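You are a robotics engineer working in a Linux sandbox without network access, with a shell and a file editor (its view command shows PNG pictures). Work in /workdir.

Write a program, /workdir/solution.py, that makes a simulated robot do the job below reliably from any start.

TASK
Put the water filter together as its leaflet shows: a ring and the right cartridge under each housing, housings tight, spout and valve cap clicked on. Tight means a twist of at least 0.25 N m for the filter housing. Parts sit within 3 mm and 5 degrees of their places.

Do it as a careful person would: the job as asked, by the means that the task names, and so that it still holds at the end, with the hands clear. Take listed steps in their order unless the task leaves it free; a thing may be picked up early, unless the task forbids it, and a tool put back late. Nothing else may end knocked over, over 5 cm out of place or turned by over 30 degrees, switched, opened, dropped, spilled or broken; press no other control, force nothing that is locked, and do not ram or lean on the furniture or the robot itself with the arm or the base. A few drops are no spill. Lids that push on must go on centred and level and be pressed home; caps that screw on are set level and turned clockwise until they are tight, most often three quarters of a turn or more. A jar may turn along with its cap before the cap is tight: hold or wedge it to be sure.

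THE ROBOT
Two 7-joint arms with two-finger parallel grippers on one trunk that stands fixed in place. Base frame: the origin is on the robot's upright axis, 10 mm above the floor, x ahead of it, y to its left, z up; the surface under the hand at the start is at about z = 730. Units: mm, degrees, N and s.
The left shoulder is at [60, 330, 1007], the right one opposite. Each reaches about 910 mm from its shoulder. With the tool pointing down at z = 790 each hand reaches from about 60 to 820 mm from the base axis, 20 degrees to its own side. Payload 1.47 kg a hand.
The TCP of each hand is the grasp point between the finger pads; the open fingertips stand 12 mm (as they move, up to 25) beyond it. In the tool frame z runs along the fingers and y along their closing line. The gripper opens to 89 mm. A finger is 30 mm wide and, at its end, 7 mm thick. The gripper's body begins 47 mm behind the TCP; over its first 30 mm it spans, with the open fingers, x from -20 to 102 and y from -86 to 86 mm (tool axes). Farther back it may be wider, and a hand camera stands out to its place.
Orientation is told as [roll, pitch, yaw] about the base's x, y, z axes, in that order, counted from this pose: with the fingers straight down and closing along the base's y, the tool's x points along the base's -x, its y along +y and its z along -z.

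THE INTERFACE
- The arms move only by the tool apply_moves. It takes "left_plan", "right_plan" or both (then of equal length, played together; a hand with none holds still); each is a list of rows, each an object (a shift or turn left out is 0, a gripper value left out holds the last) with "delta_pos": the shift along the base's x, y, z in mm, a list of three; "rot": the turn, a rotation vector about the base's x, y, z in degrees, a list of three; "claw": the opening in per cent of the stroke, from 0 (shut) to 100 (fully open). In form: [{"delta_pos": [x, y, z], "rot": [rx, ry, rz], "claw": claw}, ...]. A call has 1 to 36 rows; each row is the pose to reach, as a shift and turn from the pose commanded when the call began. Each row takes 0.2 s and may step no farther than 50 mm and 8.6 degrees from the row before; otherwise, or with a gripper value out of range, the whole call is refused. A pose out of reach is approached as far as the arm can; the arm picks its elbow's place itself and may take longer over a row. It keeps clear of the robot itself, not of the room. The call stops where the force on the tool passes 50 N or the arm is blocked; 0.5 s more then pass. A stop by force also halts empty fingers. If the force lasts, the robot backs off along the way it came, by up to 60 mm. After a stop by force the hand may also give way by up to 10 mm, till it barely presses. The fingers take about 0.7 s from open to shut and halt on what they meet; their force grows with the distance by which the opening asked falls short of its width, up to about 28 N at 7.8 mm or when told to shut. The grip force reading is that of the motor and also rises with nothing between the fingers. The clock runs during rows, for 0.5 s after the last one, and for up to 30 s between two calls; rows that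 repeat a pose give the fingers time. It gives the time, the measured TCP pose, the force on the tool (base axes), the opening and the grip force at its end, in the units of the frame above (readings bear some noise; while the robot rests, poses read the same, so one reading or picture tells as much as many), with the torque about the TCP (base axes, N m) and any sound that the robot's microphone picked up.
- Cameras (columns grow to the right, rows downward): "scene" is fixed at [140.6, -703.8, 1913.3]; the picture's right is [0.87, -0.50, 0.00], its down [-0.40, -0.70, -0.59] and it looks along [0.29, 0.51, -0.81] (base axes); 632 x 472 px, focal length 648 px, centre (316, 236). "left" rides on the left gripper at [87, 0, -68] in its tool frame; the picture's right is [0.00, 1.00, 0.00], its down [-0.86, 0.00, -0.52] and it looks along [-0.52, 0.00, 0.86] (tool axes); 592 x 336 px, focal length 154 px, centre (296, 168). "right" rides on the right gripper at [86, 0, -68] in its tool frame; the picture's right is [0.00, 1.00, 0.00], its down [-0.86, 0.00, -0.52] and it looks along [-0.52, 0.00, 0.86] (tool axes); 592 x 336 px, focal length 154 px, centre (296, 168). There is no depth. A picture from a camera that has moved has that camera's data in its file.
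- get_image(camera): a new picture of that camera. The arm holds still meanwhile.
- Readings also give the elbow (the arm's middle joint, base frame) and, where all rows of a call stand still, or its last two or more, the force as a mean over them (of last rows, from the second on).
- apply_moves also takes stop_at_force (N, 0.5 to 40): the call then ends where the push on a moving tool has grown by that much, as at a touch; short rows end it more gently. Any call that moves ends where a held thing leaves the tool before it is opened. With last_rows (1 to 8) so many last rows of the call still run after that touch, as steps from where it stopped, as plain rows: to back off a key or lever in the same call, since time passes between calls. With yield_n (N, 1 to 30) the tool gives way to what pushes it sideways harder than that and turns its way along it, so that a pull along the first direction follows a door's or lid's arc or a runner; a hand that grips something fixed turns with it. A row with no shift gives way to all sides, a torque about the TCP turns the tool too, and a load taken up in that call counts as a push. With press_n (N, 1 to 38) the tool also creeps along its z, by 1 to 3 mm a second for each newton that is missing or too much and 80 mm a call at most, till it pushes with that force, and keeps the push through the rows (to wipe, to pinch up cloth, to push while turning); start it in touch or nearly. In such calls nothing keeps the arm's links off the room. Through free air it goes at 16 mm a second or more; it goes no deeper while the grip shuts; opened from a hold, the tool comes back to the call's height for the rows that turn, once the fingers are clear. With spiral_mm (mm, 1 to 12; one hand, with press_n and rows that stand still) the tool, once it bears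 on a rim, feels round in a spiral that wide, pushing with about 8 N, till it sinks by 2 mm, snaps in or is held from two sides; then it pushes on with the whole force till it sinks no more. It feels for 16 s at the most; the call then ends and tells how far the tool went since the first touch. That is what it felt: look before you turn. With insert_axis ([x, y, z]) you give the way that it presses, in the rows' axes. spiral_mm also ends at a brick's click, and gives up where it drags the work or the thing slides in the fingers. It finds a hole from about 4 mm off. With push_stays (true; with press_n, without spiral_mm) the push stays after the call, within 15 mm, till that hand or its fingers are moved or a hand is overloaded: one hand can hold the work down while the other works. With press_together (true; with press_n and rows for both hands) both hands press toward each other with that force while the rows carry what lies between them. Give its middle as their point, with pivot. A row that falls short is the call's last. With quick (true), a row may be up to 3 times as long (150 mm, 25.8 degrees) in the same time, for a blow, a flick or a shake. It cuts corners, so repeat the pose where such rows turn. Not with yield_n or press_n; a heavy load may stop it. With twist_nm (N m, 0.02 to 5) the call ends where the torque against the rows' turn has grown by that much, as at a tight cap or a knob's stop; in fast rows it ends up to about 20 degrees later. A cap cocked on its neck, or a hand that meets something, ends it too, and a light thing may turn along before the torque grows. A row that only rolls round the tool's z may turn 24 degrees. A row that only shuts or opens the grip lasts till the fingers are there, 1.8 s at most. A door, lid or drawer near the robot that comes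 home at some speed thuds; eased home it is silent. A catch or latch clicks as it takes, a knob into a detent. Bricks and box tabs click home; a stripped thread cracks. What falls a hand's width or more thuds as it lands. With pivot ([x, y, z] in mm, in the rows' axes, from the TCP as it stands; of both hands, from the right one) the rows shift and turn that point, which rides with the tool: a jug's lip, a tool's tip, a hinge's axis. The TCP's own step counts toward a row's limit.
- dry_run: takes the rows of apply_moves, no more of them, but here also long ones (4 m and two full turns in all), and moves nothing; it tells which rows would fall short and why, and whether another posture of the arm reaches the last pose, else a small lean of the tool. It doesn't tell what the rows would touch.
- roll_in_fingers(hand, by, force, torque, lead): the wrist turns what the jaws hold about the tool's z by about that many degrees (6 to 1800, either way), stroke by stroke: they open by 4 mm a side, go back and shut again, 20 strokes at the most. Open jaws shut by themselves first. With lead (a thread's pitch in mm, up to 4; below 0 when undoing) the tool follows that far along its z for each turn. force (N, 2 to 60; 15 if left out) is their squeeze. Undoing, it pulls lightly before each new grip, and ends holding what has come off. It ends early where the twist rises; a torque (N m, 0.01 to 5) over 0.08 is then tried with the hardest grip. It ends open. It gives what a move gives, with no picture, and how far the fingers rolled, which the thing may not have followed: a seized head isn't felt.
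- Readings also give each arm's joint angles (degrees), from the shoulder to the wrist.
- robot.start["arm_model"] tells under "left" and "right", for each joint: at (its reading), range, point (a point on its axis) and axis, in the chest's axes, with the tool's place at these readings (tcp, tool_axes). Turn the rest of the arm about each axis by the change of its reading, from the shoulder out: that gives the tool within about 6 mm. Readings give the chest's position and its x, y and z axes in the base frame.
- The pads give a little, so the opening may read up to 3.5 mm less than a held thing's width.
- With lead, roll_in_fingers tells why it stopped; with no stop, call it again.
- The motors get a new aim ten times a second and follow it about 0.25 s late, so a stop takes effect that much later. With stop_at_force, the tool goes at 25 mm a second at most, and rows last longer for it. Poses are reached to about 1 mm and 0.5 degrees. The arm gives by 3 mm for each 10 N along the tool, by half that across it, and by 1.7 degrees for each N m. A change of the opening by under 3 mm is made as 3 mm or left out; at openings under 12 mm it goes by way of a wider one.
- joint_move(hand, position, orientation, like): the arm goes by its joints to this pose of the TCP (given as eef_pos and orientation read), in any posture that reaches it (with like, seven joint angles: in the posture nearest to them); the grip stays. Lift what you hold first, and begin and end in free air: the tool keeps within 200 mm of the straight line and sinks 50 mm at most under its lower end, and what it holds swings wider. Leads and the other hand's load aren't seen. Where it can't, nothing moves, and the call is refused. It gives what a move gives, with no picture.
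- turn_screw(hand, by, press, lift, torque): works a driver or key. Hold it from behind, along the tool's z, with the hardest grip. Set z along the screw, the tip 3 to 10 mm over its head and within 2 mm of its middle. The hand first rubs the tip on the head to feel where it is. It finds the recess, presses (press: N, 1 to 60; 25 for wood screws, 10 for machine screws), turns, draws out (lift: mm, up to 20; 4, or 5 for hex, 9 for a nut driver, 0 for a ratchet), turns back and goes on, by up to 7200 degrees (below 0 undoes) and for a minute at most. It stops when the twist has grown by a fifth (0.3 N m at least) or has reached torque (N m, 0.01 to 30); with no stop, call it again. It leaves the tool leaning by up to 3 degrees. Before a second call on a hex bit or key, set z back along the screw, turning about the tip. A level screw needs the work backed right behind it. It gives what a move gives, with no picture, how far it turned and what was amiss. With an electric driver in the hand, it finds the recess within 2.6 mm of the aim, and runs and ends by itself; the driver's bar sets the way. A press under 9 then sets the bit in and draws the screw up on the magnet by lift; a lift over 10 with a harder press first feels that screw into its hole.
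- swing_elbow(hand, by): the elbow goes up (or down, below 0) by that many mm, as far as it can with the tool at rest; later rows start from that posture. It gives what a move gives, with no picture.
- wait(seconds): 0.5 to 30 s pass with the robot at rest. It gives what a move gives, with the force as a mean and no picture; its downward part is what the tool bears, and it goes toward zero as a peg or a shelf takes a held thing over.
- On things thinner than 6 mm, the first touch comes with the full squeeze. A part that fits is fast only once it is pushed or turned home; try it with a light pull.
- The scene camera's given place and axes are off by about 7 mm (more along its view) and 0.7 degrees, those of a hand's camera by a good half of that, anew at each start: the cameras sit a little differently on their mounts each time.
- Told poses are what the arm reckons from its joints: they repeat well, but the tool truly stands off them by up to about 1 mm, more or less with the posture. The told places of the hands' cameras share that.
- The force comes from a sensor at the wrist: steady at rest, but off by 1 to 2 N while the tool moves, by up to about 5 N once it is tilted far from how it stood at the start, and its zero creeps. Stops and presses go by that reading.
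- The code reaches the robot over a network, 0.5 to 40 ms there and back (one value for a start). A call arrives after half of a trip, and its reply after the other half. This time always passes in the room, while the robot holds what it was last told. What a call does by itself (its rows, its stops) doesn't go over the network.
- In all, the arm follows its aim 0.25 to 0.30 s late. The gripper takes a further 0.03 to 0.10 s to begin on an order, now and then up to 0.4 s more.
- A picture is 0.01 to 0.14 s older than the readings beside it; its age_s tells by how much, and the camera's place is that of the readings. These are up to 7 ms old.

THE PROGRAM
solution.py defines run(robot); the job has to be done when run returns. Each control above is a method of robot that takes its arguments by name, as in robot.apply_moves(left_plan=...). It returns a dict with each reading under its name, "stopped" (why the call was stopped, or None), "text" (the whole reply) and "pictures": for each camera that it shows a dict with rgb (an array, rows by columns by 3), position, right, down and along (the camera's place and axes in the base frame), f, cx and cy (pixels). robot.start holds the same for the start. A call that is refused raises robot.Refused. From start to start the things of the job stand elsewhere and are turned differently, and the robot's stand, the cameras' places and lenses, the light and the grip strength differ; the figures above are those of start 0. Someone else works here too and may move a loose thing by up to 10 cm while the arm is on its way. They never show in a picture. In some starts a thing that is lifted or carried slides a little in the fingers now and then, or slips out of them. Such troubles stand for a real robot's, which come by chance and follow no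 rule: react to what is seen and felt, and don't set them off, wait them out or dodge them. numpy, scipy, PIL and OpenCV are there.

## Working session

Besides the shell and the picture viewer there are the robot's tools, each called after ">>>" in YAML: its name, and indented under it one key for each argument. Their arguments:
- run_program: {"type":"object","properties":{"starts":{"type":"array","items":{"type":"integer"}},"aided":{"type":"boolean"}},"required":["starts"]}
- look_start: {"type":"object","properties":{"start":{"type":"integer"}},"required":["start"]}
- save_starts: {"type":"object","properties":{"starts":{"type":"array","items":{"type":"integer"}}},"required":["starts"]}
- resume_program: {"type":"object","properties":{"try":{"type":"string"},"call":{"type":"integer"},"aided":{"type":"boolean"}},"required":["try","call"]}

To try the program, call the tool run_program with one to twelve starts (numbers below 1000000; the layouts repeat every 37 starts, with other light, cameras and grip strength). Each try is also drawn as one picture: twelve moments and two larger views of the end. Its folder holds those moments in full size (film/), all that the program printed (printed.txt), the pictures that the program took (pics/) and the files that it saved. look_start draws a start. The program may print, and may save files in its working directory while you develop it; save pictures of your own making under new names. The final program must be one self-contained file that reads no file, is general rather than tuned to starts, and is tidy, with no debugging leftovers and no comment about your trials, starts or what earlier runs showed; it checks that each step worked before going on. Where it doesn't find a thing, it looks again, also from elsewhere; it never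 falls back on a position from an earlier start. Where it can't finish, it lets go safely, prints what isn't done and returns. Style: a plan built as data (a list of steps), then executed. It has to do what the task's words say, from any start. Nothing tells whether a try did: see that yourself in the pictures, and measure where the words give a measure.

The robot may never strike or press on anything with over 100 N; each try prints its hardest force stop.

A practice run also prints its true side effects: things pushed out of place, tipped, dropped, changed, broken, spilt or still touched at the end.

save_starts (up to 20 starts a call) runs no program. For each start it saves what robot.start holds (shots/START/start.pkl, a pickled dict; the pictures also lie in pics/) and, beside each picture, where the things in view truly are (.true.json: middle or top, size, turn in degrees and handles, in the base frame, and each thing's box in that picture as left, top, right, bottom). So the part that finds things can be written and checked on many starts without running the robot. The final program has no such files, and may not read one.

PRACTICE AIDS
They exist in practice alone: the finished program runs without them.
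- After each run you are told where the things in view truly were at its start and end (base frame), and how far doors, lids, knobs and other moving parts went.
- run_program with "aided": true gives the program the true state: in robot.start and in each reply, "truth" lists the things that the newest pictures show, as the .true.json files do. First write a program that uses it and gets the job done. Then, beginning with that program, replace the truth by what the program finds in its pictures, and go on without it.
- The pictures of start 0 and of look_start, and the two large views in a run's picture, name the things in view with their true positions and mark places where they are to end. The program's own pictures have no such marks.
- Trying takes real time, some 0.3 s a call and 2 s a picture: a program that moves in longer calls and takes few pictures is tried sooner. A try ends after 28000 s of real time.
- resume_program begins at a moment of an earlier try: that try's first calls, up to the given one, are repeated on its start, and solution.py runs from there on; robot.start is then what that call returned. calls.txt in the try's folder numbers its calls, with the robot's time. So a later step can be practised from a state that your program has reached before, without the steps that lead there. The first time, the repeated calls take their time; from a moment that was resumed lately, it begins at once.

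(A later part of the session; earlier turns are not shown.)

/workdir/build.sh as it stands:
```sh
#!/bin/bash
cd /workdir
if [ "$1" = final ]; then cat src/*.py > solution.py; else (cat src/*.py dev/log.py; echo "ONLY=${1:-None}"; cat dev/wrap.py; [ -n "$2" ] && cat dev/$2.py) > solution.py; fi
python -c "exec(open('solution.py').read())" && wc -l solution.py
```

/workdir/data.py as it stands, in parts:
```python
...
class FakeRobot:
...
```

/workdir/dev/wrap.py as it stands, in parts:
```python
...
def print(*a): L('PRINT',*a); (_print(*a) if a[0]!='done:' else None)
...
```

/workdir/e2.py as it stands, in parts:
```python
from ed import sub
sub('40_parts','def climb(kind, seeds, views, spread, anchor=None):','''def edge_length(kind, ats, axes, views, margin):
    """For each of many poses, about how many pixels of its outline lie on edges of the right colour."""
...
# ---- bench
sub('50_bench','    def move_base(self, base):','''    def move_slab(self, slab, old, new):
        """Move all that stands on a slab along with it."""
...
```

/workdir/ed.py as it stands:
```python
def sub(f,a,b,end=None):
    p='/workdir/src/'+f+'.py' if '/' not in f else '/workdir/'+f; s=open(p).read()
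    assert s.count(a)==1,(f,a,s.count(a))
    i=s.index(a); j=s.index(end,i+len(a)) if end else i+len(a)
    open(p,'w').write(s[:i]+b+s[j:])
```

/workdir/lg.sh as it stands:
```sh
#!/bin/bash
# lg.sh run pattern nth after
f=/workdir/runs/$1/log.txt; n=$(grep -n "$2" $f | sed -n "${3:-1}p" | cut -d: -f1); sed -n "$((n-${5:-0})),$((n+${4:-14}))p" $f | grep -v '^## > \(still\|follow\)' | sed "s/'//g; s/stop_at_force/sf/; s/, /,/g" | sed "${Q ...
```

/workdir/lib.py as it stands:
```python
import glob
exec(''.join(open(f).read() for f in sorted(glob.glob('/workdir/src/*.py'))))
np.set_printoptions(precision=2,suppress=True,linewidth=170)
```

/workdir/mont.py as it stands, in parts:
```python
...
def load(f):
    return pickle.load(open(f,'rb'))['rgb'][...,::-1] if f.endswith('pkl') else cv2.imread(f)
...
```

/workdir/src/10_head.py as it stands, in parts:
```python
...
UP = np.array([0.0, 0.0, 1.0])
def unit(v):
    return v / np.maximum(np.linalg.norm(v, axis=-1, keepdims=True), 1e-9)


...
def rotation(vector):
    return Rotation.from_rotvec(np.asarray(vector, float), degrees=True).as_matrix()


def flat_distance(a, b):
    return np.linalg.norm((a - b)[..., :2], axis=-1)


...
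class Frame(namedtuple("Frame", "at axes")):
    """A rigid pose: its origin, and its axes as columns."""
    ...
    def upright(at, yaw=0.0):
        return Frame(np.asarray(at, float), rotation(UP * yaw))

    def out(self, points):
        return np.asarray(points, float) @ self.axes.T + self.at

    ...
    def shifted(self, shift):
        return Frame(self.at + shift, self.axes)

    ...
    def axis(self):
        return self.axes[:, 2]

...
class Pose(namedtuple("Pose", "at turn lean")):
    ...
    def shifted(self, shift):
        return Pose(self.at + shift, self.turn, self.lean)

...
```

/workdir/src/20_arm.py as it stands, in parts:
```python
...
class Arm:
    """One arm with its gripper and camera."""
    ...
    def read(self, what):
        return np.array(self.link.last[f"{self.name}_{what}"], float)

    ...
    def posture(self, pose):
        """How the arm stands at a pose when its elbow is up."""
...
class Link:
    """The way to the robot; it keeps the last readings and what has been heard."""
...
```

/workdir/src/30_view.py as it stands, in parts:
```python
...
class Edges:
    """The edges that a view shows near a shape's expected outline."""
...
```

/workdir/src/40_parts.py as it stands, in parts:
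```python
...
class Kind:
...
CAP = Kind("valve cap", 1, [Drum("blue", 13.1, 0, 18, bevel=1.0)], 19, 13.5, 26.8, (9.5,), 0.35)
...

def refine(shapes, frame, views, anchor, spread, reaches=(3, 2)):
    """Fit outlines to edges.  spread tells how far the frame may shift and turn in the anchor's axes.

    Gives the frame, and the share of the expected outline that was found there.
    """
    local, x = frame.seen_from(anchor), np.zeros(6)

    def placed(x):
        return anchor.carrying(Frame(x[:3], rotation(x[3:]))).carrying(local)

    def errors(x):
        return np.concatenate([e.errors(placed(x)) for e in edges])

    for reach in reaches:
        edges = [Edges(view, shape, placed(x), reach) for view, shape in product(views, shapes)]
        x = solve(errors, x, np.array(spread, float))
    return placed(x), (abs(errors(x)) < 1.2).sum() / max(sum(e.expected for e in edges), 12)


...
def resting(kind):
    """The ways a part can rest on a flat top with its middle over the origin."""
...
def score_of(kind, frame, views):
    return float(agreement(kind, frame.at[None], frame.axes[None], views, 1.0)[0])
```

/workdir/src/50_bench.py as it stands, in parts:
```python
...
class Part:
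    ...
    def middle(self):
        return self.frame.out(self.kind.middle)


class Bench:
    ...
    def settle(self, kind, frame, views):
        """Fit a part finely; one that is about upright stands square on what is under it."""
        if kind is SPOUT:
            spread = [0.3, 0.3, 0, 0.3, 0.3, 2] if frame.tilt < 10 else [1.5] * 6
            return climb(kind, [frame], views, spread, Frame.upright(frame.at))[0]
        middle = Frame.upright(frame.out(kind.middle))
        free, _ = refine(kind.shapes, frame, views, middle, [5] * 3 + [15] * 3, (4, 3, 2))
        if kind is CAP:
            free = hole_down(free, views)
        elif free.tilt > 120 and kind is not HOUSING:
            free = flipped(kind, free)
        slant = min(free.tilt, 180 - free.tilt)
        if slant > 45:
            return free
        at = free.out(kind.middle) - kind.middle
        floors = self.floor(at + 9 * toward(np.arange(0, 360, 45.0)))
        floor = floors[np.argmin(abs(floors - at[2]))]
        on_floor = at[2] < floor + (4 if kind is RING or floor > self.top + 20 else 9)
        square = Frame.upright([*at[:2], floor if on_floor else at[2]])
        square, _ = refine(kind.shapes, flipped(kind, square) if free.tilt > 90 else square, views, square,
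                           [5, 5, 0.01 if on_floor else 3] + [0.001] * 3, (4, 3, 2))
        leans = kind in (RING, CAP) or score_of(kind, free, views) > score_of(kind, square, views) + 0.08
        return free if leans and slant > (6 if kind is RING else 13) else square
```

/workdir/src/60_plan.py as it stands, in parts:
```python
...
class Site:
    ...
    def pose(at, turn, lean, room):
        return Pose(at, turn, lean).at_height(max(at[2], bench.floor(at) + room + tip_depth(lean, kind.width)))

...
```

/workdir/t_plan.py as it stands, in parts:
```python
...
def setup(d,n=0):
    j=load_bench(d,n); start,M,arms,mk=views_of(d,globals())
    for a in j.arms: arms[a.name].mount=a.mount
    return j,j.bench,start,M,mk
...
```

View /workdir/v/a.png

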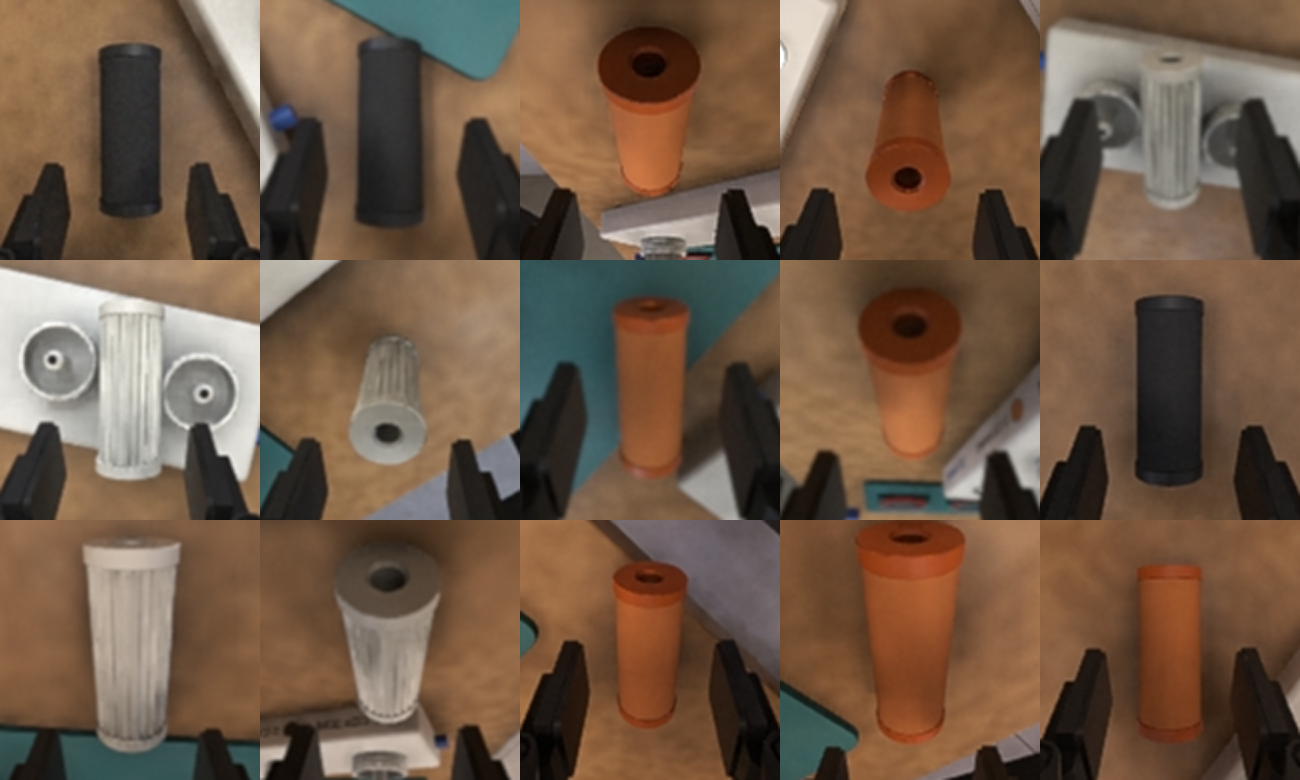

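```bash
cd /workdir && export OMP_NUM_THREADS=1 && cat > t_x.py <<'E'
import sys; sys.argv=sys.argv[:1]
from t_plan import *
import os
def cost(f,views):
    E=[Edges(v,CAP.shapes[0],f,2) for v in views]; e=np.concatenate([x.errors(f) for x in E])
    return np.exp(-(e/0.5)**2).sum()/max(sum(x.expected for x in E),12)
D=['017_start31','017_start1','017_start33']+sorted(d.split('/')[1] for d in glob.glob('runs/01[0-5]_start*') if d.split('start')[1] in('8','26','29','13','19','22'))
for d in D:
  if not glob.glob(f'runs/{d}/bench*'): continue
  j,b,start,M,mk=setup(d)
  V=[]; last=None
  for i,m in enumerate(M):
    T=[t for t in m['truth'] if 'cap' in t['name']]
    if m['tag'] in('overview','find_again'):
        if last!=m['tag']: V=[]
        V.append(m)
    last=m['tag']
    if not T: continue
    t=T[0]; c=np.array(t['centre'],float); v=mk(m)
    if m['tag']=='pick' and flat_distance(c,v.tool.at)<30: V=V+[m,m]
    elif not(m['tag']=='find_again' and len(V)==2 and flat_distance(c,v.tool.at)<110 or m['tag']=='overview' and len(V)==6): continue
    views=[mk(x) for x in V]; R=[]
    for w in resting(CAP)[1:8]:
        f=w.shifted(c+[1,-1,1]-w.out(CAP.middle)); f,sh=refine(CAP.shapes,f,views,Frame.upright(c+[1,-1,1]),[5]*3+[15]*3,(4,3,2))
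        R.append((cost(f,views),sh,score_of(CAP,f,views),min(f.tilt,180-f.tilt)))
    R=np.array(R); tt=min(t['tilt'],180-t['tilt']); ok=abs(R[:,3]-tt)<15
    print(d,i,m['tag'],len(V),'true',t['tilt'],'good',R[ok].max(0,initial=0)[:3],'bad',R[~ok].max(0,initial=0)[:3],'pick %.0f'%R[R[:,0].argmax(),3])
E
python t_x.py
```

```text
017_start31 5 overview 6 true 0 good [0.62 0.92 0.82] bad [0.56 0.88 0.81] pick 4
017_start31 20 overview 6 true 0 good [0.6  0.92 0.81] bad [0.5 0.9 0.8] pick 4
017_start31 29 overview 6 true 0 good [0.61 0.92 0.81] bad [0.51 0.9  0.8 ] pick 4
017_start31 36 pick 4 true 0 good [0.57 0.93 0.92] bad [0.41 0.82 0.9 ] pick 5
017_start31 42 overview 6 true 87 good [0.6  0.95 0.77] bad [0.47 0.99 0.77] pick 79
017_start31 43 pick 8 true 87 good [0.63 0.98 0.84] bad [0.35 0.89 0.84] pick 85
017_start31 48 find_again 2 true 85 good [0.74 0.95 0.88] bad [0.32 0.9  0.64] pick 90
017_start31 54 overview 6 true 85 good [0.49 0.79 0.7 ] bad [0.15 0.65 0.64] pick 88
017_start31 57 find_again 2 true 90 good [0.71 1.   0.89] bad [0.29 0.82 0.7 ] pick 89
017_start31 58 pick 4 true 90 good [0.72 1.   0.91] bad [0.44 0.73 0.8 ] pick 87
017_start31 59 pick 6 true 90 good [0.59 0.99 0.91] bad [0.38 0.79 0.85] pick 86
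017_start31 62 find_again 2 true 90 good [0.55 1.   0.83] bad [0.32 0.81 0.72] pick 89
017_start31 63 pick 4 true 90 good [0.58 1.   0.88] bad [0.35 0.79 0.82] pick 90
017_start31 68 find_again 2 true 90 good [0.71 1.   0.85] bad [0.31 0.83 0.61] pick 87
017_start31 74 overview 6 true 90 good [0.57 0.88 0.84] bad [0.32 0.81 0.79] pick 89
017_start31 75 pick 8 true 90 good [0.58 0.9  0.87] bad [0.29 0.79 0.79] pick 89
017_start31 76 pick 10 true 90 good [0.54 0.93 0.88] bad [0.3  0.79 0.82] pick 90
017_start31 79 find_again 2 true 0 good [0.86 1.   0.88] bad [0.42 0.91 0.82] pick 1
017_start31 80 pick 4 true 0 good [0.87 1.   0.93] bad [0.5  0.84 0.84] pick 1
017_start1 5 overview 6 true 0 good [0.51 0.88 0.94] bad [0.48 0.85 0.92] pick 6
017_start1 20 overview 6 true 0 good [0.58 0.9  0.88] bad [0.56 0.9  0.88] pick 4
017_start1 29 overview 6 true 0 good [0.42 0.9  0.94] bad [0.5  0.87 0.93] pick 81
017_start1 36 pick 4 true 0 good [0.63 0.91 0.71] bad [0.58 0.93 0.68] pick 7
017_start1 42 overview 6 true 0 good [0.36 0.9  0.93] bad [0.47 0.86 0.93] pick 81
017_start1 43 pick 8 true 0 good [0.51 0.88 0.95] bad [0.44 0.82 0.93] pick 5
017_start33 5 overview 6 true 0 good [0.81 0.99 1.  ] bad [0.59 0.98 1.  ] pick 4
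017_start33 20 overview 6 true 0 good [0.82 1.   1.  ] bad [0.59 0.97 0.99] pick 4
017_start33 29 overview 6 true 0 good [0.77 0.99 0.99] bad [0.57 0.97 0.99] pick 5
017_start33 36 pick 4 true 0 good [0.89 1.   0.82] bad [0.58 0.93 0.81] pick 3
017_start33 42 overview 6 true 0 good [0.7  0.94 1.  ] bad [0.52 0.91 0.99] pick 2
017_start33 43 pick 8 true 0 good [0.72 0.96 1.  ] bad [0.52 0.89 0.98] pick 0
011_start29 5 overview 6 true 34 good [0. 0. 0.] bad [0.58 0.94 0.9 ] pick 14
011_start29 24 overview 6 true 34 good [0. 0. 0.] bad [0.57 0.9  0.9 ] pick 56
011_start29 34 overview 6 true 28 good [0.82 1.   0.83] bad [0.53 0.98 0.83] pick 25
011_start29 44 overview 6 true 28 good [0.68 0.95 0.89] bad [0.56 0.94 0.9 ] pick 19
011_start29 54 overview 6 true 28 good [0.67 0.97 0.9 ] bad [0.53 0.93 0.89] pick 19
011_start29 63 overview 6 true 28 good [0.83 1.   0.83] bad [0.56 0.99 0.83] pick 22
011_start29 78 overview 6 true 28 good [0.7  0.98 0.91] bad [0.61 0.94 0.9 ] pick 18
011_start8 5 overview 6 true 23 good [0.78 0.99 0.91] bad [0.62 0.95 0.91] pick 22
011_start8 41 pick 8 true 23 good [0.7  0.93 0.84] bad [0.51 0.78 0.82] pick 22
012_start26 5 overview 6 true 0 good [0.62 0.88 0.86] bad [0.55 0.89 0.85] pick 4
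012_start26 14 pick 8 true 0 good [0.69 0.92 0.9 ] bad [0.5  0.84 0.86] pick 0
014_start13 5 overview 6 true 0 good [0.46 0.97 0.9 ] bad [0.42 0.81 0.87] pick 10
014_start13 45 pick 4 true 0 good [0.71 0.98 0.94] bad [0.48 0.89 0.93] pick 3
014_start19 5 overview 6 true 0 good [0.69 1.   0.83] bad [0.56 0.99 0.8 ] pick 11
014_start19 44 pick 8 true 0 good [0.66 0.98 0.85] bad [0.46 0.91 0.84] pick 3
014_start19 57 overview 6 true 0 good [0.64 1.   0.92] bad [0.5  0.94 0.91] pick 4
015_start19 5 overview 6 true 0 good [0.69 1.   0.83] bad [0.58 0.98 0.8 ] pick 11
015_start19 20 pick 8 true 0 good [0.65 0.99 0.84] bad [0.51 0.94 0.84] pick 1
015_start22 5 overview 6 true 0 good [0.53 0.88 0.79] bad [0.51 0.85 0.79] pick 5
015_start22 19 pick 8 true 0 good [0.61 0.9  0.87] bad [0.48 0.83 0.86] pick 1
```

```bash
cd /workdir && export OMP_NUM_THREADS=1 && cat > e1.py <<'E'
from ed import sub
sub('40_parts','''def refine(shapes, frame, views, anchor, spread, reaches=(3, 2)):''','''def refine(shapes, frame, views, anchor, spread, reaches=(3, 2), tolerance=1.2):''')
sub('40_parts','''that was found there.''','''that was found within the tolerance in pixels.''')
sub('40_parts','''< 1.2).sum()''','''< tolerance).sum()''')
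sub('50_bench','''        free, _ = refine(kind.shapes, frame, views, middle, [5] * 3 + [15] * 3, (4, 3, 2))
''','''        seeds = [frame]
        if kind is CAP:     # its outline is much the same however it lies
            seeds += [way.shifted(middle.at - way.out(kind.middle)) for way in resting(kind)[1:8]]
        free, _ = max((refine(kind.shapes, seed, views, middle, [5] * 3 + [15] * 3, (4, 3, 2), 0.45) for seed in seeds),
                      key=lambda fit: fit[1] + 0.06 * fit[0].axis[2] ** 8)
''')
E
python e1.py && ./build.sh "[9,10]" d1
```

```text
1980 solution.py
```

>>> run_program:
  starts: [0,5,7,8,11,21,29,31]
  aided: true

```text
start 0: the program ran to its end; ended at 657 s after 298 calls; force stops 0; side effects: none; picture: runs/018_start0/film.png
truly, at the start (base frame, mm): filter base middle [576.0, -68.0, 758.0], turned 127.0 degrees; cotton cartridge middle [577.0, 177.0, 784.0], turned -26.0 degrees; carbon cartridge middle [675.0, 202.0, 784.0], turned -84.0 degrees; ceramic cartridge middle [406.0, 158.0, 776.0], turned 123.0 degrees; sealing ring middle [559.0, -335.0, 748.0], turned -86.0 degrees; sealing ring middle [649.0, -329.0, 748.0], turned -86.0 degrees; sealing ring middle [739.0, -323.0, 748.0], turned -86.0 degrees; filter housing middle [422.0, 258.0, 762.0], turned -174.0 degrees; filter housing middle [596.0, 273.0, 766.0], turned 91.0 degrees; filter housing middle [681.0, 279.0, 766.0], turned -157.0 degrees; swan-neck spout middle [707.0, -411.0, 816.0], turned -176.0 degrees; valve cap middle [474.0, -385.0, 740.0], turned -154.0 degrees; seal board middle [652.0, -369.0, 744.0], turned -86.0 degrees; cartridge board middle [581.0, 238.0, 734.0], turned -84.0 degrees
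truly, at the end (base frame, mm): filter base middle [576.0, -68.0, 758.0], turned 127.0 degrees; cotton cartridge middle [594.0, 202.0, 784.0], turned -25.0 degrees; carbon cartridge middle [675.0, 202.0, 784.0], turned -84.0 degrees; ceramic cartridge middle [405.0, 160.0, 776.0], turned 124.0 degrees; sealing ring middle [557.0, -322.0, 748.0], turned -86.0 degrees; sealing ring middle [641.0, -327.0, 748.0], turned -94.0 degrees; sealing ring middle [740.0, -321.0, 748.0], turned -87.0 degrees; filter housing middle [422.0, 258.0, 762.0], turned -174.0 degrees; filter housing middle [596.0, 273.0, 766.0], turned 90.0 degrees; filter housing middle [681.0, 279.0, 766.0], turned -156.0 degrees; swan-neck spout middle [407.0, 90.0, 690.0], turned 16.0 degrees; valve cap middle [517.0, 55.0, 775.0], turned 101.0 degrees; peg middle [639.0, 558.0, 771.0], turned -85.0 degrees; thumb nut middle [654.0, 505.0, 746.0], turned -85.0 degrees; seal board middle [651.0, -369.0, 744.0], turned -86.0 degrees; cartridge board middle [581.0, 238.0, 734.0], turned -84.0 degrees
spout clicked on: the spout has moved
spout clicked on: the spout is not where it was
spout clicked on: the spout is not where it was
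spout clicked on: the left arm was stopped on its way
spout clicked on: the left arm was stopped on its way
spout clicked on: the left arm was stopped on its way
spout clicked on: the left arm was stopped on its way
spout clicked on: the left arm was stopped on its way
not done: spout clicked on

start 5: the program ran to its end; ended at 246 s after 142 calls; force stops 0; side effects: none; picture: runs/018_start5/film.png
truly, at the start (base frame, mm): filter base middle [542.0, -66.0, 761.0], turned 51.0 degrees; cotton cartridge middle [553.0, 209.0, 787.0], turned -86.0 degrees; carbon cartridge middle [618.0, 209.0, 787.0], turned -1.0 degrees; ceramic cartridge middle [439.0, 199.0, 787.0], turned 92.0 degrees; sealing ring middle [498.0, -308.0, 751.0], turned -86.0 degrees; sealing ring middle [588.0, -302.0, 751.0], turned -86.0 degrees; sealing ring middle [678.0, -296.0, 751.0], turned -86.0 degrees; filter housing middle [457.0, 288.0, 789.0], turned -86.0 degrees; filter housing middle [547.0, 294.0, 789.0], turned -86.0 degrees; filter housing middle [637.0, 300.0, 789.0], turned -86.0 degrees; swan-neck spout middle [646.0, -383.0, 819.0], turned -176.0 degrees; valve cap middle [457.0, -396.0, 750.0], turned 138.0 degrees; cartridge board middle [550.0, 254.0, 737.0], turned -86.0 degrees; seal board middle [590.0, -342.0, 747.0], turned -86.0 degrees
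truly, at the end (base frame, mm): filter base middle [542.0, -66.0, 761.0], turned 51.0 degrees; cotton cartridge middle [553.0, 209.0, 787.0], turned -86.0 degrees; carbon cartridge middle [618.0, 209.0, 787.0], turned -1.0 degrees; ceramic cartridge middle [439.0, 199.0, 787.0], turned 92.0 degrees; sealing ring middle [498.0, -308.0, 751.0], turned -86.0 degrees; sealing ring middle [588.0, -302.0, 751.0], turned -86.0 degrees; sealing ring middle [678.0, -296.0, 751.0], turned -86.0 degrees; filter housing middle [457.0, 288.0, 789.0], turned -86.0 degrees; filter housing middle [547.0, 294.0, 789.0], turned -86.0 degrees; filter housing middle [637.0, 300.0, 789.0], turned -86.0 degrees; swan-neck spout middle [646.0, -383.0, 819.0], turned -176.0 degrees; valve cap middle [648.0, 21.0, 778.0], turned -138.0 degrees; seal board middle [590.0, -342.0, 747.0], turned -86.0 degrees; peg middle [637.0, 568.0, 774.0], turned -86.0 degrees; cartridge board middle [550.0, 254.0, 737.0], turned -86.0 degrees; thumb nut middle [651.0, 514.0, 748.0], turned -86.0 degrees
spout clicked on: the right arm fell short
spout clicked on: the right arm fell short
spout clicked on: the right arm fell short
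spout clicked on: the right arm fell short
spout clicked on: the right arm fell short
spout clicked on: the right arm fell short
spout clicked on: the right arm fell short
spout clicked on: the right arm fell short
spout clicked on: the right arm fell short
spout clicked on: the right arm fell short
spout clicked on: the right arm fell short
spout clicked on: the right arm fell short
spout clicked on: the right arm fell short
spout clicked on: the right arm fell short
not done: spout clicked on

start 7: the program ran to its end; ended at 389 s after 221 calls; force stops 0; side effects: none; picture: runs/018_start7/film.png
truly, at the start (base frame, mm): filter base middle [515.0, -155.0, 770.0], turned -35.0 degrees; cotton cartridge middle [575.0, 145.0, 796.0], turned 7.0 degrees; carbon cartridge middle [682.0, 130.0, 796.0], turned -94.0 degrees; ceramic cartridge middle [409.0, 168.0, 788.0], turned 118.0 degrees; sealing ring middle [467.0, -405.0, 760.0], turned -96.0 degrees; sealing ring middle [556.0, -415.0, 760.0], turned -96.0 degrees; sealing ring middle [646.0, -424.0, 760.0], turned -96.0 degrees; filter housing middle [507.0, 226.0, 798.0], turned -94.0 degrees; filter housing middle [597.0, 221.0, 798.0], turned -94.0 degrees; filter housing middle [687.0, 215.0, 798.0], turned -94.0 degrees; swan-neck spout middle [600.0, -505.0, 827.0], turned 174.0 degrees; valve cap middle [431.0, -492.0, 759.0], turned 66.0 degrees; cartridge board middle [595.0, 181.0, 746.0], turned -94.0 degrees; seal board middle [552.0, -454.0, 756.0], turned -96.0 degrees
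truly, at the end (base frame, mm): filter base middle [515.0, -155.0, 770.0], turned -35.0 degrees; cotton cartridge middle [575.0, 145.0, 796.0], turned 7.0 degrees; carbon cartridge middle [682.0, 130.0, 796.0], turned -94.0 degrees; ceramic cartridge middle [409.0, 168.0, 788.0], turned 118.0 degrees; sealing ring middle [467.0, -405.0, 760.0], turned -97.0 degrees; sealing ring middle [556.0, -415.0, 760.0], turned -96.0 degrees; sealing ring middle [669.0, -532.0, 752.0], turned -154.0 degrees; filter housing middle [507.0, 226.0, 798.0], turned -94.0 degrees; filter housing middle [597.0, 221.0, 798.0], turned -94.0 degrees; filter housing middle [687.0, 215.0, 798.0], turned -94.0 degrees; swan-neck spout middle [669.0, -232.0, 852.0], turned -35.0 degrees; valve cap middle [610.0, -254.0, 786.0], turned -106.0 degrees; seal board middle [552.0, -454.0, 756.0], turned -96.0 degrees; peg middle [700.0, 476.0, 783.0], turned -93.0 degrees; thumb nut middle [707.0, 421.0, 757.0], turned -93.0 degrees
valve cap clicked on: the valve cap has moved
valve cap clicked on: the valve cap lies another way than it seemed

start 8: the program ran to its end; ended at 514 s after 306 calls; force stops 0; side effects: wf seal0 on the floor; picture: runs/018_start8/film.png
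truly, at the start (base frame, mm): filter base middle [593.0, -68.0, 772.0], turned 159.0 degrees; cotton cartridge middle [578.0, 192.0, 798.0], turned -87.0 degrees; carbon cartridge middle [646.0, 198.0, 798.0], turned 178.0 degrees; ceramic cartridge middle [502.0, 163.0, 798.0], turned 122.0 degrees; sealing ring middle [533.0, -327.0, 762.0], turned -86.0 degrees; sealing ring middle [623.0, -321.0, 762.0], turned -86.0 degrees; sealing ring middle [713.0, -315.0, 762.0], turned -86.0 degrees; filter housing middle [484.0, 272.0, 800.0], turned -87.0 degrees; filter housing middle [574.0, 277.0, 800.0], turned -87.0 degrees; filter housing middle [664.0, 282.0, 800.0], turned -87.0 degrees; swan-neck spout middle [681.0, -403.0, 829.0], turned -176.0 degrees; valve cap middle [522.0, -466.0, 758.0], turned -94.0 degrees; seal board middle [626.0, -361.0, 758.0], turned -86.0 degrees; peg middle [673.0, 544.0, 785.0], turned -86.0 degrees
truly, at the end (base frame, mm): filter base middle [593.0, -68.0, 772.0], turned 159.0 degrees; cotton cartridge middle [578.0, 192.0, 798.0], turned -87.0 degrees; carbon cartridge middle [646.0, 198.0, 798.0], turned 178.0 degrees; ceramic cartridge middle [502.0, 163.0, 798.0], turned 122.0 degrees; sealing ring middle [245.0, -521.0, 6.0], turned -70.0 degrees; sealing ring middle [643.0, -279.0, 754.0], turned 17.0 degrees; sealing ring middle [709.0, -323.0, 762.0], turned -86.0 degrees; filter housing middle [484.0, 272.0, 800.0], turned -87.0 degrees; filter housing middle [574.0, 277.0, 800.0], turned -87.0 degrees; filter housing middle [664.0, 282.0, 800.0], turned -87.0 degrees; swan-neck spout middle [425.0, -31.0, 854.0], turned 158.0 degrees; valve cap middle [477.0, 4.0, 788.0], turned -162.0 degrees; seal board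 middle [622.0, -369.0, 758.0], turned -86.0 degrees; peg middle [673.0, 544.0, 785.0], turned -86.0 degrees; cartridge board middle [576.0, 237.0, 748.0], turned -87.0 degrees; thumb nut middle [687.0, 491.0, 759.0], turned -86.0 degrees
valve cap clicked on: the valve cap does not go onto its seat
spout clicked on: the spout has moved

start 11: the program ran to its end; ended at 749 s after 467 calls; force stops 0; side effects: none; picture: runs/018_start11/film.png
truly, at the start (base frame, mm): filter base middle [591.0, 98.0, 767.0], turned 134.0 degrees; cotton cartridge middle [606.0, 334.0, 793.0], turned 53.0 degrees; carbon cartridge middle [680.0, 363.0, 793.0], turned -82.0 degrees; ceramic cartridge middle [502.0, 339.0, 793.0], turned -82.0 degrees; sealing ring middle [558.0, -210.0, 757.0], turned -77.0 degrees; sealing ring middle [645.0, -189.0, 757.0], turned -77.0 degrees; sealing ring middle [733.0, -168.0, 757.0], turned -77.0 degrees; filter housing middle [460.0, 424.0, 774.0], turned -167.0 degrees; filter housing middle [579.0, 435.0, 795.0], turned -82.0 degrees; filter housing middle [668.0, 448.0, 795.0], turned -82.0 degrees; swan-neck spout middle [716.0, -259.0, 825.0], turned -167.0 degrees; valve cap middle [531.0, -307.0, 757.0], turned -94.0 degrees; seal board middle [654.0, -228.0, 753.0], turned -77.0 degrees; cartridge board middle [585.0, 396.0, 743.0], turned -82.0 degrees
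truly, at the end (base frame, mm): filter base middle [591.0, 98.0, 767.0], turned 134.0 degrees; cotton cartridge middle [606.0, 334.0, 793.0], turned 53.0 degrees; carbon cartridge middle [680.0, 363.0, 793.0], turned -82.0 degrees; ceramic cartridge middle [502.0, 339.0, 793.0], turned -82.0 degrees; sealing ring middle [558.0, -208.0, 757.0], turned -76.0 degrees; sealing ring middle [649.0, -250.0, 749.0], turned 18.0 degrees; sealing ring middle [733.0, -164.0, 757.0], turned -76.0 degrees; filter housing middle [460.0, 424.0, 774.0], turned -167.0 degrees; filter housing middle [579.0, 435.0, 795.0], turned -82.0 degrees; filter housing middle [668.0, 448.0, 795.0], turned -82.0 degrees; swan-neck spout middle [457.0, 205.0, 849.0], turned 130.0 degrees; valve cap middle [518.0, 213.0, 784.0], turned 36.0 degrees; cartridge board middle [585.0, 396.0, 743.0], turned -82.0 degrees; thumb nut middle [637.0, 659.0, 755.0], turned -81.0 degrees; peg middle [619.0, 710.0, 780.0], turned -81.0 degrees
spout clicked on: the spout has moved
spout clicked on: the spout does not go onto its seat

start 21: the program ran to its end; ended at 334 s after 145 calls; force stops 0; side effects: none; picture: runs/018_start21/film.png
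truly, at the start (base frame, mm): filter base middle [481.0, -139.0, 760.0], turned 51.0 degrees; cotton cartridge middle [553.0, 98.0, 786.0], turned -101.0 degrees; carbon cartridge middle [641.0, 81.0, 786.0], turned -101.0 degrees; ceramic cartridge middle [460.0, 92.0, 786.0], turned -33.0 degrees; sealing ring middle [370.0, -381.0, 750.0], turned -101.0 degrees; sealing ring middle [458.0, -398.0, 750.0], turned -101.0 degrees; sealing ring middle [547.0, -415.0, 750.0], turned -101.0 degrees; filter housing middle [480.0, 199.0, 788.0], turned -101.0 degrees; filter housing middle [569.0, 182.0, 788.0], turned -101.0 degrees; filter housing middle [657.0, 165.0, 788.0], turned -101.0 degrees; swan-neck spout middle [494.0, -491.0, 818.0], turned 169.0 degrees; valve cap middle [311.0, -446.0, 750.0], turned 114.0 degrees; cartridge board middle [561.0, 142.0, 736.0], turned -101.0 degrees; seal board middle [451.0, -437.0, 746.0], turned -101.0 degrees; filter leaflet middle [824.0, -224.0, 865.0], turned -98.0 degrees; thumb nut middle [722.0, 372.0, 748.0], turned -101.0 degrees
truly, at the end (base frame, mm): filter base middle [481.0, -139.0, 760.0], turned 51.0 degrees; cotton cartridge middle [553.0, 98.0, 786.0], turned -101.0 degrees; carbon cartridge middle [641.0, 81.0, 786.0], turned -101.0 degrees; ceramic cartridge middle [460.0, 92.0, 786.0], turned -33.0 degrees; sealing ring middle [368.0, -395.0, 750.0], turned -98.0 degrees; sealing ring middle [457.0, -408.0, 750.0], turned -98.0 degrees; sealing ring middle [546.0, -421.0, 750.0], turned -98.0 degrees; filter housing middle [480.0, 199.0, 788.0], turned -101.0 degrees; filter housing middle [569.0, 182.0, 788.0], turned -101.0 degrees; filter housing middle [657.0, 165.0, 788.0], turned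 -101.0 degrees; swan-neck spout middle [497.0, -500.0, 818.0], turned 172.0 degrees; valve cap middle [520.0, -250.0, 746.0], turned -150.0 degrees; seal board middle [451.0, -448.0, 746.0], turned -98.0 degrees; peg middle [723.0, 427.0, 773.0], turned -101.0 degrees
valve cap clicked on: the right arm was stopped on its way
valve cap clicked on: the right arm was stopped on its way
valve cap clicked on: the right arm was stopped on its way
valve cap clicked on: the right arm was stopped on its way
valve cap clicked on: the right arm was stopped on its way
valve cap clicked on: the right arm was stopped on its way
valve cap clicked on: the right arm was stopped on its way
valve cap clicked on: the right arm was stopped on its way
valve cap clicked on: the right arm was stopped on its way
valve cap clicked on: the right arm was stopped on its way
not done: valve cap clicked on; spout clicked on

start 29: the program ran to its end; ended at 691 s after 401 calls; force stops 0; side effects: none; picture: runs/018_start29/film.png
truly, at the start (base frame, mm): filter base middle [540.0, 3.0, 778.0], turned -53.0 degrees; cotton cartridge middle [542.0, 235.0, 804.0], turned -21.0 degrees; carbon cartridge middle [634.0, 262.0, 804.0], turned -85.0 degrees; ceramic cartridge middle [375.0, 237.0, 796.0], turned -128.0 degrees; sealing ring middle [506.0, -253.0, 768.0], turned -93.0 degrees; sealing ring middle [596.0, -257.0, 768.0], turned -93.0 degrees; sealing ring middle [686.0, -262.0, 768.0], turned -93.0 degrees; filter housing middle [403.0, 328.0, 785.0], turned -81.0 degrees; filter housing middle [537.0, 338.0, 806.0], turned -85.0 degrees; filter housing middle [627.0, 346.0, 806.0], turned -85.0 degrees; swan-neck spout middle [644.0, -345.0, 836.0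], turned 177.0 degrees; valve cap middle [443.0, -373.0, 765.0], turned -42.0 degrees; cartridge board middle [541.0, 299.0, 754.0], turned -85.0 degrees; seal board middle [594.0, -297.0, 764.0], turned -93.0 degrees
truly, at the end (base frame, mm): filter base middle [540.0, 3.0, 778.0], turned -53.0 degrees; cotton cartridge middle [542.0, 235.0, 804.0], turned -21.0 degrees; carbon cartridge middle [634.0, 262.0, 804.0], turned -85.0 degrees; ceramic cartridge middle [375.0, 237.0, 796.0], turned -128.0 degrees; sealing ring middle [506.0, -253.0, 768.0], turned -93.0 degrees; sealing ring middle [595.0, -256.0, 768.0], turned -93.0 degrees; sealing ring middle [686.0, -262.0, 768.0], turned -93.0 degrees; filter housing middle [403.0, 328.0, 785.0], turned -81.0 degrees; filter housing middle [537.0, 338.0, 806.0], turned -85.0 degrees; filter housing middle [627.0, 346.0, 806.0], turned -85.0 degrees; swan-neck spout middle [664.0, -116.0, 860.0], turned -52.0 degrees; valve cap middle [600.0, -119.0, 795.0], turned -150.0 degrees; cartridge board middle [541.0, 299.0, 754.0], turned -85.0 degrees; seal board middle [594.0, -297.0, 764.0], turned -93.0 degrees; peg middle [617.0, 617.0, 791.0], turned -85.0 degrees; thumb nut middle [632.0, 564.0, 765.0], turned -85.0 degrees
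spout clicked on: the fingers met something over the spout
spout clicked on: the fingers met something over the spout
spout clicked on: the spout does not go onto its seat

start 31: the program ran to its end; ended at 394 s after 195 calls; force stops 0; side effects: none; picture: runs/018_start31/film.png
truly, at the start (base frame, mm): filter base middle [457.0, -89.0, 776.0], turned -129.0 degrees; cotton cartridge middle [545.0, 153.0, 802.0], turned -97.0 degrees; carbon cartridge middle [634.0, 143.0, 802.0], turned -97.0 degrees; ceramic cartridge middle [469.0, 155.0, 802.0], turned 125.0 degrees; sealing ring middle [395.0, -369.0, 766.0], turned -96.0 degrees; sealing ring middle [484.0, -379.0, 766.0], turned -96.0 degrees; sealing ring middle [574.0, -389.0, 766.0], turned -96.0 degrees; filter housing middle [465.0, 248.0, 804.0], turned -97.0 degrees; filter housing middle [554.0, 238.0, 804.0], turned -97.0 degrees; filter housing middle [644.0, 227.0, 804.0], turned -97.0 degrees; swan-neck spout middle [527.0, -469.0, 834.0], turned 174.0 degrees; valve cap middle [341.0, -451.0, 765.0], turned -166.0 degrees; cartridge board middle [550.0, 198.0, 752.0], turned -97.0 degrees; seal board middle [480.0, -419.0, 762.0], turned -96.0 degrees
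truly, at the end (base frame, mm): filter base middle [457.0, -89.0, 776.0], turned -129.0 degrees; cotton cartridge middle [545.0, 153.0, 802.0], turned -97.0 degrees; carbon cartridge middle [634.0, 143.0, 802.0], turned -97.0 degrees; ceramic cartridge middle [469.0, 155.0, 802.0], turned 125.0 degrees; sealing ring middle [406.0, -376.0, 765.0], turned -131.0 degrees; sealing ring middle [497.0, -375.0, 765.0], turned -66.0 degrees; sealing ring middle [574.0, -389.0, 766.0], turned -97.0 degrees; filter housing middle [465.0, 248.0, 804.0], turned -97.0 degrees; filter housing middle [554.0, 238.0, 804.0], turned -97.0 degrees; filter housing middle [644.0, 227.0, 804.0], turned -97.0 degrees; swan-neck spout middle [379.0, -243.0, 858.0], turned -113.0 degrees; valve cap middle [352.0, -177.0, 793.0], turned -20.0 degrees; seal board middle [480.0, -418.0, 762.0], turned -97.0 degrees; peg middle [699.0, 486.0, 789.0], turned -98.0 degrees; cartridge board middle [550.0, 198.0, 752.0], turned -97.0 degrees; thumb nut middle [701.0, 431.0, 763.0], turned -98.0 degrees
spout clicked on: the fingers met something over the spout
spout clicked on: the fingers met something over the spout
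```

```bash
cd /workdir && Q='s/zzz//' W=260 ./lg.sh 018_start5 'fell short' 1 10 8; echo; Q='s/zzz//' W=260 ./lg.sh 018_start21 'was stopped on' 1 14 22
```

```text
95 t185 r 2  -> [634.5,27.8,798.7] [-0.5,37.0,149.7] F[-0.1,-0.8,2.7] Tz0.08 g26.4/27.8 q[-98,-66,122,88,23,38,64] 
96 t186 r 1  -> [634.0,28.5,797.6] [0.2,36.8,150.1] F[-0.5,-0.6,-0.3] Tz0.07 g35.2/0.0 q[-98,-66,122,87,23,38,64] 
97 t188 r 5  -> [633.6,28.5,836.1] [0.0,36.9,150.1] F[-0.1,-0.6,-0.3] Tz0.05 g35.2/0.0 q[-97,-62,120,88,22,41,63] 
## > click 
## PRINT done: valve cap clicked on
## > pick spout [ 681.  -381.7  818.2] ease 7.0 right lean 42/42 roll 125/-111 goal [606.7  51.9 767.2]
98 t194 r 26  -> [683.5,-437.5,936.2] [0.0,41.6,-90.5] F[0.0,-0.8,0.2] Tz0.02 g49.3/0.0 q[-175,-76,88,54,113,129,-125] [right hand out of reach,approached as far as the arm can: row 24 (row 24: joint 1 at its end (1 is at the shoulder); short by 17.0 mm and 4.
99 t195 r 2  -> [683.2,-438.0,934.9] [0.0,41.7,-90.5] F[-0.4,-0.7,-0.2] Tz-0.01 g49.3/0.1 q[-175,-76,88,54,113,129,-126] [right hand out of reach,approached as far as the arm can: row 1 (row 1: joint 1 at its end (1 is at the shoulder); short by 34.0 mm and 4.
## PRINT spout clicked on: the right arm fell short
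## > recover 
100 t196 r 6  -> [683.1,-439.5,936.2] [0.0,41.7,-90.5] F[-0.1,-0.4,-0.1] Tz0.01 g49.3/0.1 q[-176,-76,88,54,113,129,-125] [right hand out of reach,approached as far as the arm can: row 1 (row 1: joint 1 at its end (1 is at the shoulder); short by 6.0 mm and 0.0
## > pick spout [ 681.  -381.7  818.2] ease 7.0 right lean 42/42 roll 125/-111 goal [606.7  51.9 767.2]
101 t198 r 4  -> [682.7,-438.6,935.7] [0.0,41.7,-90.5] F[0.2,-0.4,-0.4] Tz0.04 g49.3/0.1 q[-175,-76,88,54,113,129,-126] [right hand out of reach,approached as far as the arm can: row 2 (row 2: joint 1 at its end (1 is at the shoulder); short by 16.0 mm and 4.0
102 t198 r 2  -> [681.8,-439.5,934.8] [0.0,41.7,-90.0] F[-0.1,-0.6,-0.4] Tz0.01 g49.3/0.1 q[-176,-76,88,54,113,129,-126] [right hand out of reach,approached as far as the arm can: row 1 (row 1: joint 1 at its end (1 is at the shoulder); short by 33.0 mm and 4.
## PRINT spout clicked on: the right arm fell short
## > recover 
103 t199 r 6  -> [682.0,-440.8,935.8] [0.0,41.7,-90.0] F[0.0,-0.5,-0.4] Tz0.03 g49.3/0.0 q[-176,-76,88,53,113,129,-126] [right hand out of reach,approached as far as the arm can: row 1 (row 1: joint 1 at its end (1 is at the shoulder); short by 6.0 mm and 0.0 
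## > pick spout [ 681.  -381.7  818.2] ease 7.0 right lean 42/42 roll 125/-111 goal [606.7  51.9 767.2]
104 t201 r 4  -> [681.9,-440.8,935.8] [0.5,41.3,-89.7] F[0.1,-0.3,-0.1] Tz0.03 g49.3/0.0 q[-175,-76,88,54,113,129,-126] [right hand out of reach,approached as far as the arm can: row 2 (row 2: joint 1 at its end (1 is at the shoulder); short by 15.0 mm and 3.0

## > set_down 
90 t199 r 16  -> [520.7,-250.2,811.2] [-0.1,-1.1,120.1] F[-0.1,0.2,-0.4] Tz0.01 g26.4/27.9 q[-38,20,48,127,-21,41,85] 
## > sight_load None
91 pic right #28
## < sight_load (([-9.7,-0. ,22. ]),([57.3,-0. , 0.4]),,ERR [ 0.4 -0.6 -2.9] tilt 91.5/91)
92 t200 r 2  -> [519.8,-250.0,801.2] [0.0,0.3,120.1] F[-0.1,0.0,-0.3] Tz0.01 g26.4/27.1 q[-36,21,46,128,-24,39,88] 
93 t204 r 18 {sf: 3.0} -> [520.4,-250.1,765.6] [0.0,0.3,120.1] F[-0.2,0.0,0.0] Tz0.01 g26.4/28.2 q[-31,26,41,128,-30,35,91] ["STOP 16 (right hand): force
94 t204 r 1  -> [520.4,-250.1,765.6] [0.0,0.3,120.1] F[-0.2,0.1,-0.1] Tz0.01 g35.6/0.2 q[-31,26,41,128,-30,35,91] 
95 t206 r 5  -> [520.4,-250.7,802.2] [0.0,0.3,120.1] F[-0.4,-0.1,-0.5] Tz0.01 g35.6/0.1 q[-35,20,45,128,-24,39,87] 
## > find_again 
96 t208 r 8  -> [520.3,-250.0,871.5] [-0.1,0.1,139.5] F[-0.2,0.0,-0.4] Tz0.01 g88.8/0.1 q[-44,11,56,126,-13,48,60] 
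97 pic right #29
98 t212 r 18  -> [520.2,-249.3,871.5] [0.1,0.0,-120.0] F[-0.2,-0.1,-0.2] Tz0.0 g88.8/0.0 q[-59,20,72,125,-25,51,-32] 
99 pic right #30
## < find_again (([ 520.1,-249.8, 744.2]),0.93,ERR [ 0.1  0.2 -1.8] tilt 89.6/90)
## > pick valve cap [ 520.1 -249.8  744.2] ease 7.1 right lean 60/-30 roll 151/11 goal [ 560.  -210.   735.4]
100 t222 r 18  -> [530.9,-264.1,808.5] [0.8,59.6,-58.6] F[0.0,0.9,-0.8] Tz0.03 g40.8/0.0 q[-61,79,71,92,-18,83,-108] [the right forearm leant on something,up to 16 N]
101 t223 r 2  -> [530.9,-264.4,807.7] [0.5,59.5,-59.0] F[-0.1,0.9,-0.9] Tz0.04 g40.8/0.0 q[-61,78,71,93,-19,83,-108] [the right forearm leant on something,up to 28 N]
102 pic right #31
## < still_there (True,0.97,ERR [-0.4  1.  -0.8] tilt 89.3/90)
103 t224 r 2  -> [534.5,-265.6,805.3] [2.2,59.3,-57.4] F[-0.1,0.2,-1.1] Tz0.0 g40.8/0.2 q[-61,79,71,92,-19,83,-109] [the right forearm leant on something,up to 56 N,hardest press of base,trunk or arm so far: 55 N,stops so far: 1,STOP 2 (right hand): the arm wa
## PRINT valve cap clicked on: the right arm was stopped on its way
## > recover 
104 t226 r 6  -> [551.5,-294.8,826.1] [2.1,59.4,-57.4] F[-0.2,1.0,-1.1] Tz0.03 g40.8/0.0 q[-59,78,72,84,-17,89,-110] [the right forearm leant on something,up to 11 N,hardest press of base,trunk or arm so far: 55 N,stops so far: 1]
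## > pick valve cap [ 519.6 -249.   745.2] ease 7.2 right lean 60/-29 roll 151/11 goal [ 560.  -210.   735.4]
105 t233 r 6  -> [528.4,-263.1,810.8] [0.9,59.5,-59.0] F[-0.2,1.1,-1.0] Tz0.04 g40.8/0.1 q[-62,77,71,94,-18,82,-108] [the right forearm leant on something,up to 18 N,hardest press of base,trunk or arm so far: 55 N,stops so far: 2,STOP 6 (right hand): the arm w
## PRINT valve cap clicked on: the right arm was stopped on its way
## > recover 
106 t235 r 6  -> [545.1,-293.0,830.1] [0.7,59.6,-59.3] F[-0.1,0.9,-1.3] Tz0.03 g40.8/0.1 q[-60,77,71,87,-16,88,-109] [the right forearm leant on something,up to 7 N,hardest press of base,trunk or arm so far: 55 N,stops so far: 2]
## > pick valve cap [ 519.6 -249.   745.2] ease 7.2 right lean 60/-29 roll 151/11 goal [ 560.  -210.   735.4]
107 t242 r 5  -> [529.6,-262.4,809.5] [0.7,59.5,-59.0] F[0.0,1.1,-0.9] Tz0.06 g40.8/0.0 q[-61,77,70,94,-17,82,-109] [the right forearm leant on something,up to 16 N,hardest press of base,trunk or arm so far: 55 N,stops so far: 2]
108 t243 r 2  -> [529.8,-263.2,809.8] [1.2,59.7,-59.1] F[-0.1,0.9,-1.3] Tz0.04 g40.8/0.0 q[-62,77,70,94,-17,81,-109] [the right forearm leant on something,up to 29 N,hardest press of base,trunk or arm so far: 55 N,stops so far: 2]
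109 pic right #32
## < still_there (True,1.00,ERR [-0.9  1.4 -1.2] tilt 92.2/90)
110 t244 r 2  -> [533.2,-263.5,807.3] [1.9,58.9,-58.6] F[-0.1,1.1,-1.0] Tz0.04 g40.8/0.1 q[-61,77,70,94,-17,81,-109] [the right forearm leant on something,up to 55 N,hardest press of base,trunk or arm so far: 55 N,stops so far: 3,STOP 2 (right hand): the arm w
```

```bash
cd /workdir && export OMP_NUM_THREADS=1 && cat > t_elb.py <<'E'
import sys; args=sys.argv[1:]; sys.argv=sys.argv[:1]
from t_plan import *
R=[]
for f in sorted(sum([glob.glob(f'runs/{a}*/meta.pkl') for a in args],[])):
    start,M=pickle.load(open(f,'rb')); link=Link(FakeRobot(start)); arms={n:Arm(link,n) for n in('left','right')}
    for m in M:
        link.last={**link.last,**m['read']}; a=arms[m['cam']]; q=a.read('joint angles'); am=start['arm_model'][a.name]
        chest=Frame(np.array(start["chest position"]), np.array(start["chest axes"]).T)
        P=np.array(am['point'],float); A=np.array(am['axis'],float)
        for i in range(7):
            r=rotation(A[i]*(q[i]-am['at'][i])); P[i+1:]=(P[i+1:]-P[i])@r.T+P[i]; A[i+1:]=A[i+1:]@r.T
        P=chest.out(P); e=a.read('elbow')-a.shoulder; w=unit(P[5]-a.shoulder); up=unit(UP-w*w[2]); sd=np.cross(up,w)
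        R.append((f.split('/')[1],m['n'],m['tag'],a.side*np.degrees(np.arctan2(e@sd,e@up)),e[2],(w*(e@w)+up*np.hypot(e@sd,e@up))[2]-e[2],a.pose.lean,a.posture(a.pose).roll,a.posture(a.pose).bend,q))
for tag in sorted({r[2] for r in R}):
    s=np.array([r[3] for r in R if r[2]==tag]); print(tag,len(s),np.percentile(s,[0,2,10,50,90,98,100]).round())
for r in sorted(R,key=lambda r:-abs(r[3]))[:40:3]: print(*r[:3],np.round(r[3:9]),r[9].round())
print(am['range'])
E
python t_elb.py 014 015 016 017 018; grep -l "leant on" runs/*/log.txt; grep -c "fell short\|stopped on its way" runs/01[0-7]*/printed.txt | grep -v ':0'
```

```text
centre 52 [-50. -23.  10.  23.  39.  41.  44.]
draw_out 7 [-29. -28. -24. -11.  34.  43.  45.]
find_again 178 [-68. -57. -31.   3.  35.  44.  50.]
overview 636 [-71. -49. -40. -18.  -0.  29.  74.]
pick 287 [-85. -47. -27.  10.  38.  65.  70.]
push_ring 2 [-40. -38. -30.   9.  49.  57.  59.]
screw 29 [-43. -28.  -4.  19.  35.  40.  45.]
sight_load 218 [-88. -56. -30.  14.  37.  67.  88.]
survey 264 [-58. -55. -45.   2.  15.  17.  19.]
touch_top 5 [-23. -23. -22.  -5.  39.  44.  45.]
018_start29 359 sight_load [ -88.    6.  187.   64. -123.   51.] [-82. -89.  91.  97.  32.  52.  69.]
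016_start3 231 sight_load [ 80.  26. 207.  60. 145.  61.] [-62.  83.  80. 128. -30.  53. -83.]
018_start5 53 overview [ 74. 119. 135.  25.  30.  53.] [-141.   74.  139.  150.  -48.   74.   20.]
014_start12 547 sight_load [ 71.  -2.  42.  45. 100.  54.] [-12.  87.  71.  46. -30.  60. -75.]
018_start0 229 pick [ 69.  45. 137.  55. 141.  56.] [-94.  78.  70. 109. -21.  51. -93.]
014_start16 409 find_again [-68. 100. 104.  20. -99.  57.] [-83. -68. 100.  86.  50.  71.  57.]
018_start21 109 pick [ 67.  48. 115.  60. 148.  93.] [ -62.   77.   70.   94.  -17.   81. -109.]
018_start21 114 pick [ 66.  50. 109.  60. 148.  94.] [ -60.   77.   69.   92.  -16.   83. -110.]
018_start21 123 pick [ 64.  55. 104.  60. 148.  94.] [ -60.   75.   68.   93.  -15.   82. -111.]
018_start21 130 pick [ 63.  60. 100.  60. 148.  94.] [ -59.   74.   67.   93.  -13.   82. -112.]
018_start21 135 pick [ 62.  65.  99.  60. 148.  93.] [ -60.   73.   67.   94.  -12.   80. -112.]
018_start21 140 pick [ 61.  65.  95.  60. 148.  94.] [ -59.   73.   66.   93.  -12.   82. -113.]
018_start0 153 pick [ 60.  50.  26.  30. 149.  99.] [ -24.   76.   64.   41.  -38.  104. -129.]
015_start19 20 survey [-58. 189. 108.   0. -90.  59.] [-56. -54.  66. 133.  48.  81.  50.]
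[[-175.0, 175.0], [-116.0, 118.0], [-175.0, 175.0], [-3.0, 181.0], [-175.0, 175.0], [-95.0, 178.0], [-175.0, 175.0]]
runs/017_start31/log.txt
runs/018_start21/log.txt
runs/010_start4/printed.txt:1
runs/011_start0/printed.txt:2
runs/011_start17/printed.txt:1
runs/011_start29/printed.txt:2
runs/011_start32/printed.txt:1
runs/011_start35/printed.txt:1
runs/014_start11/printed.txt:5
runs/014_start12/printed.txt:1
runs/014_start19/printed.txt:2
runs/015_start16/printed.txt:1
```

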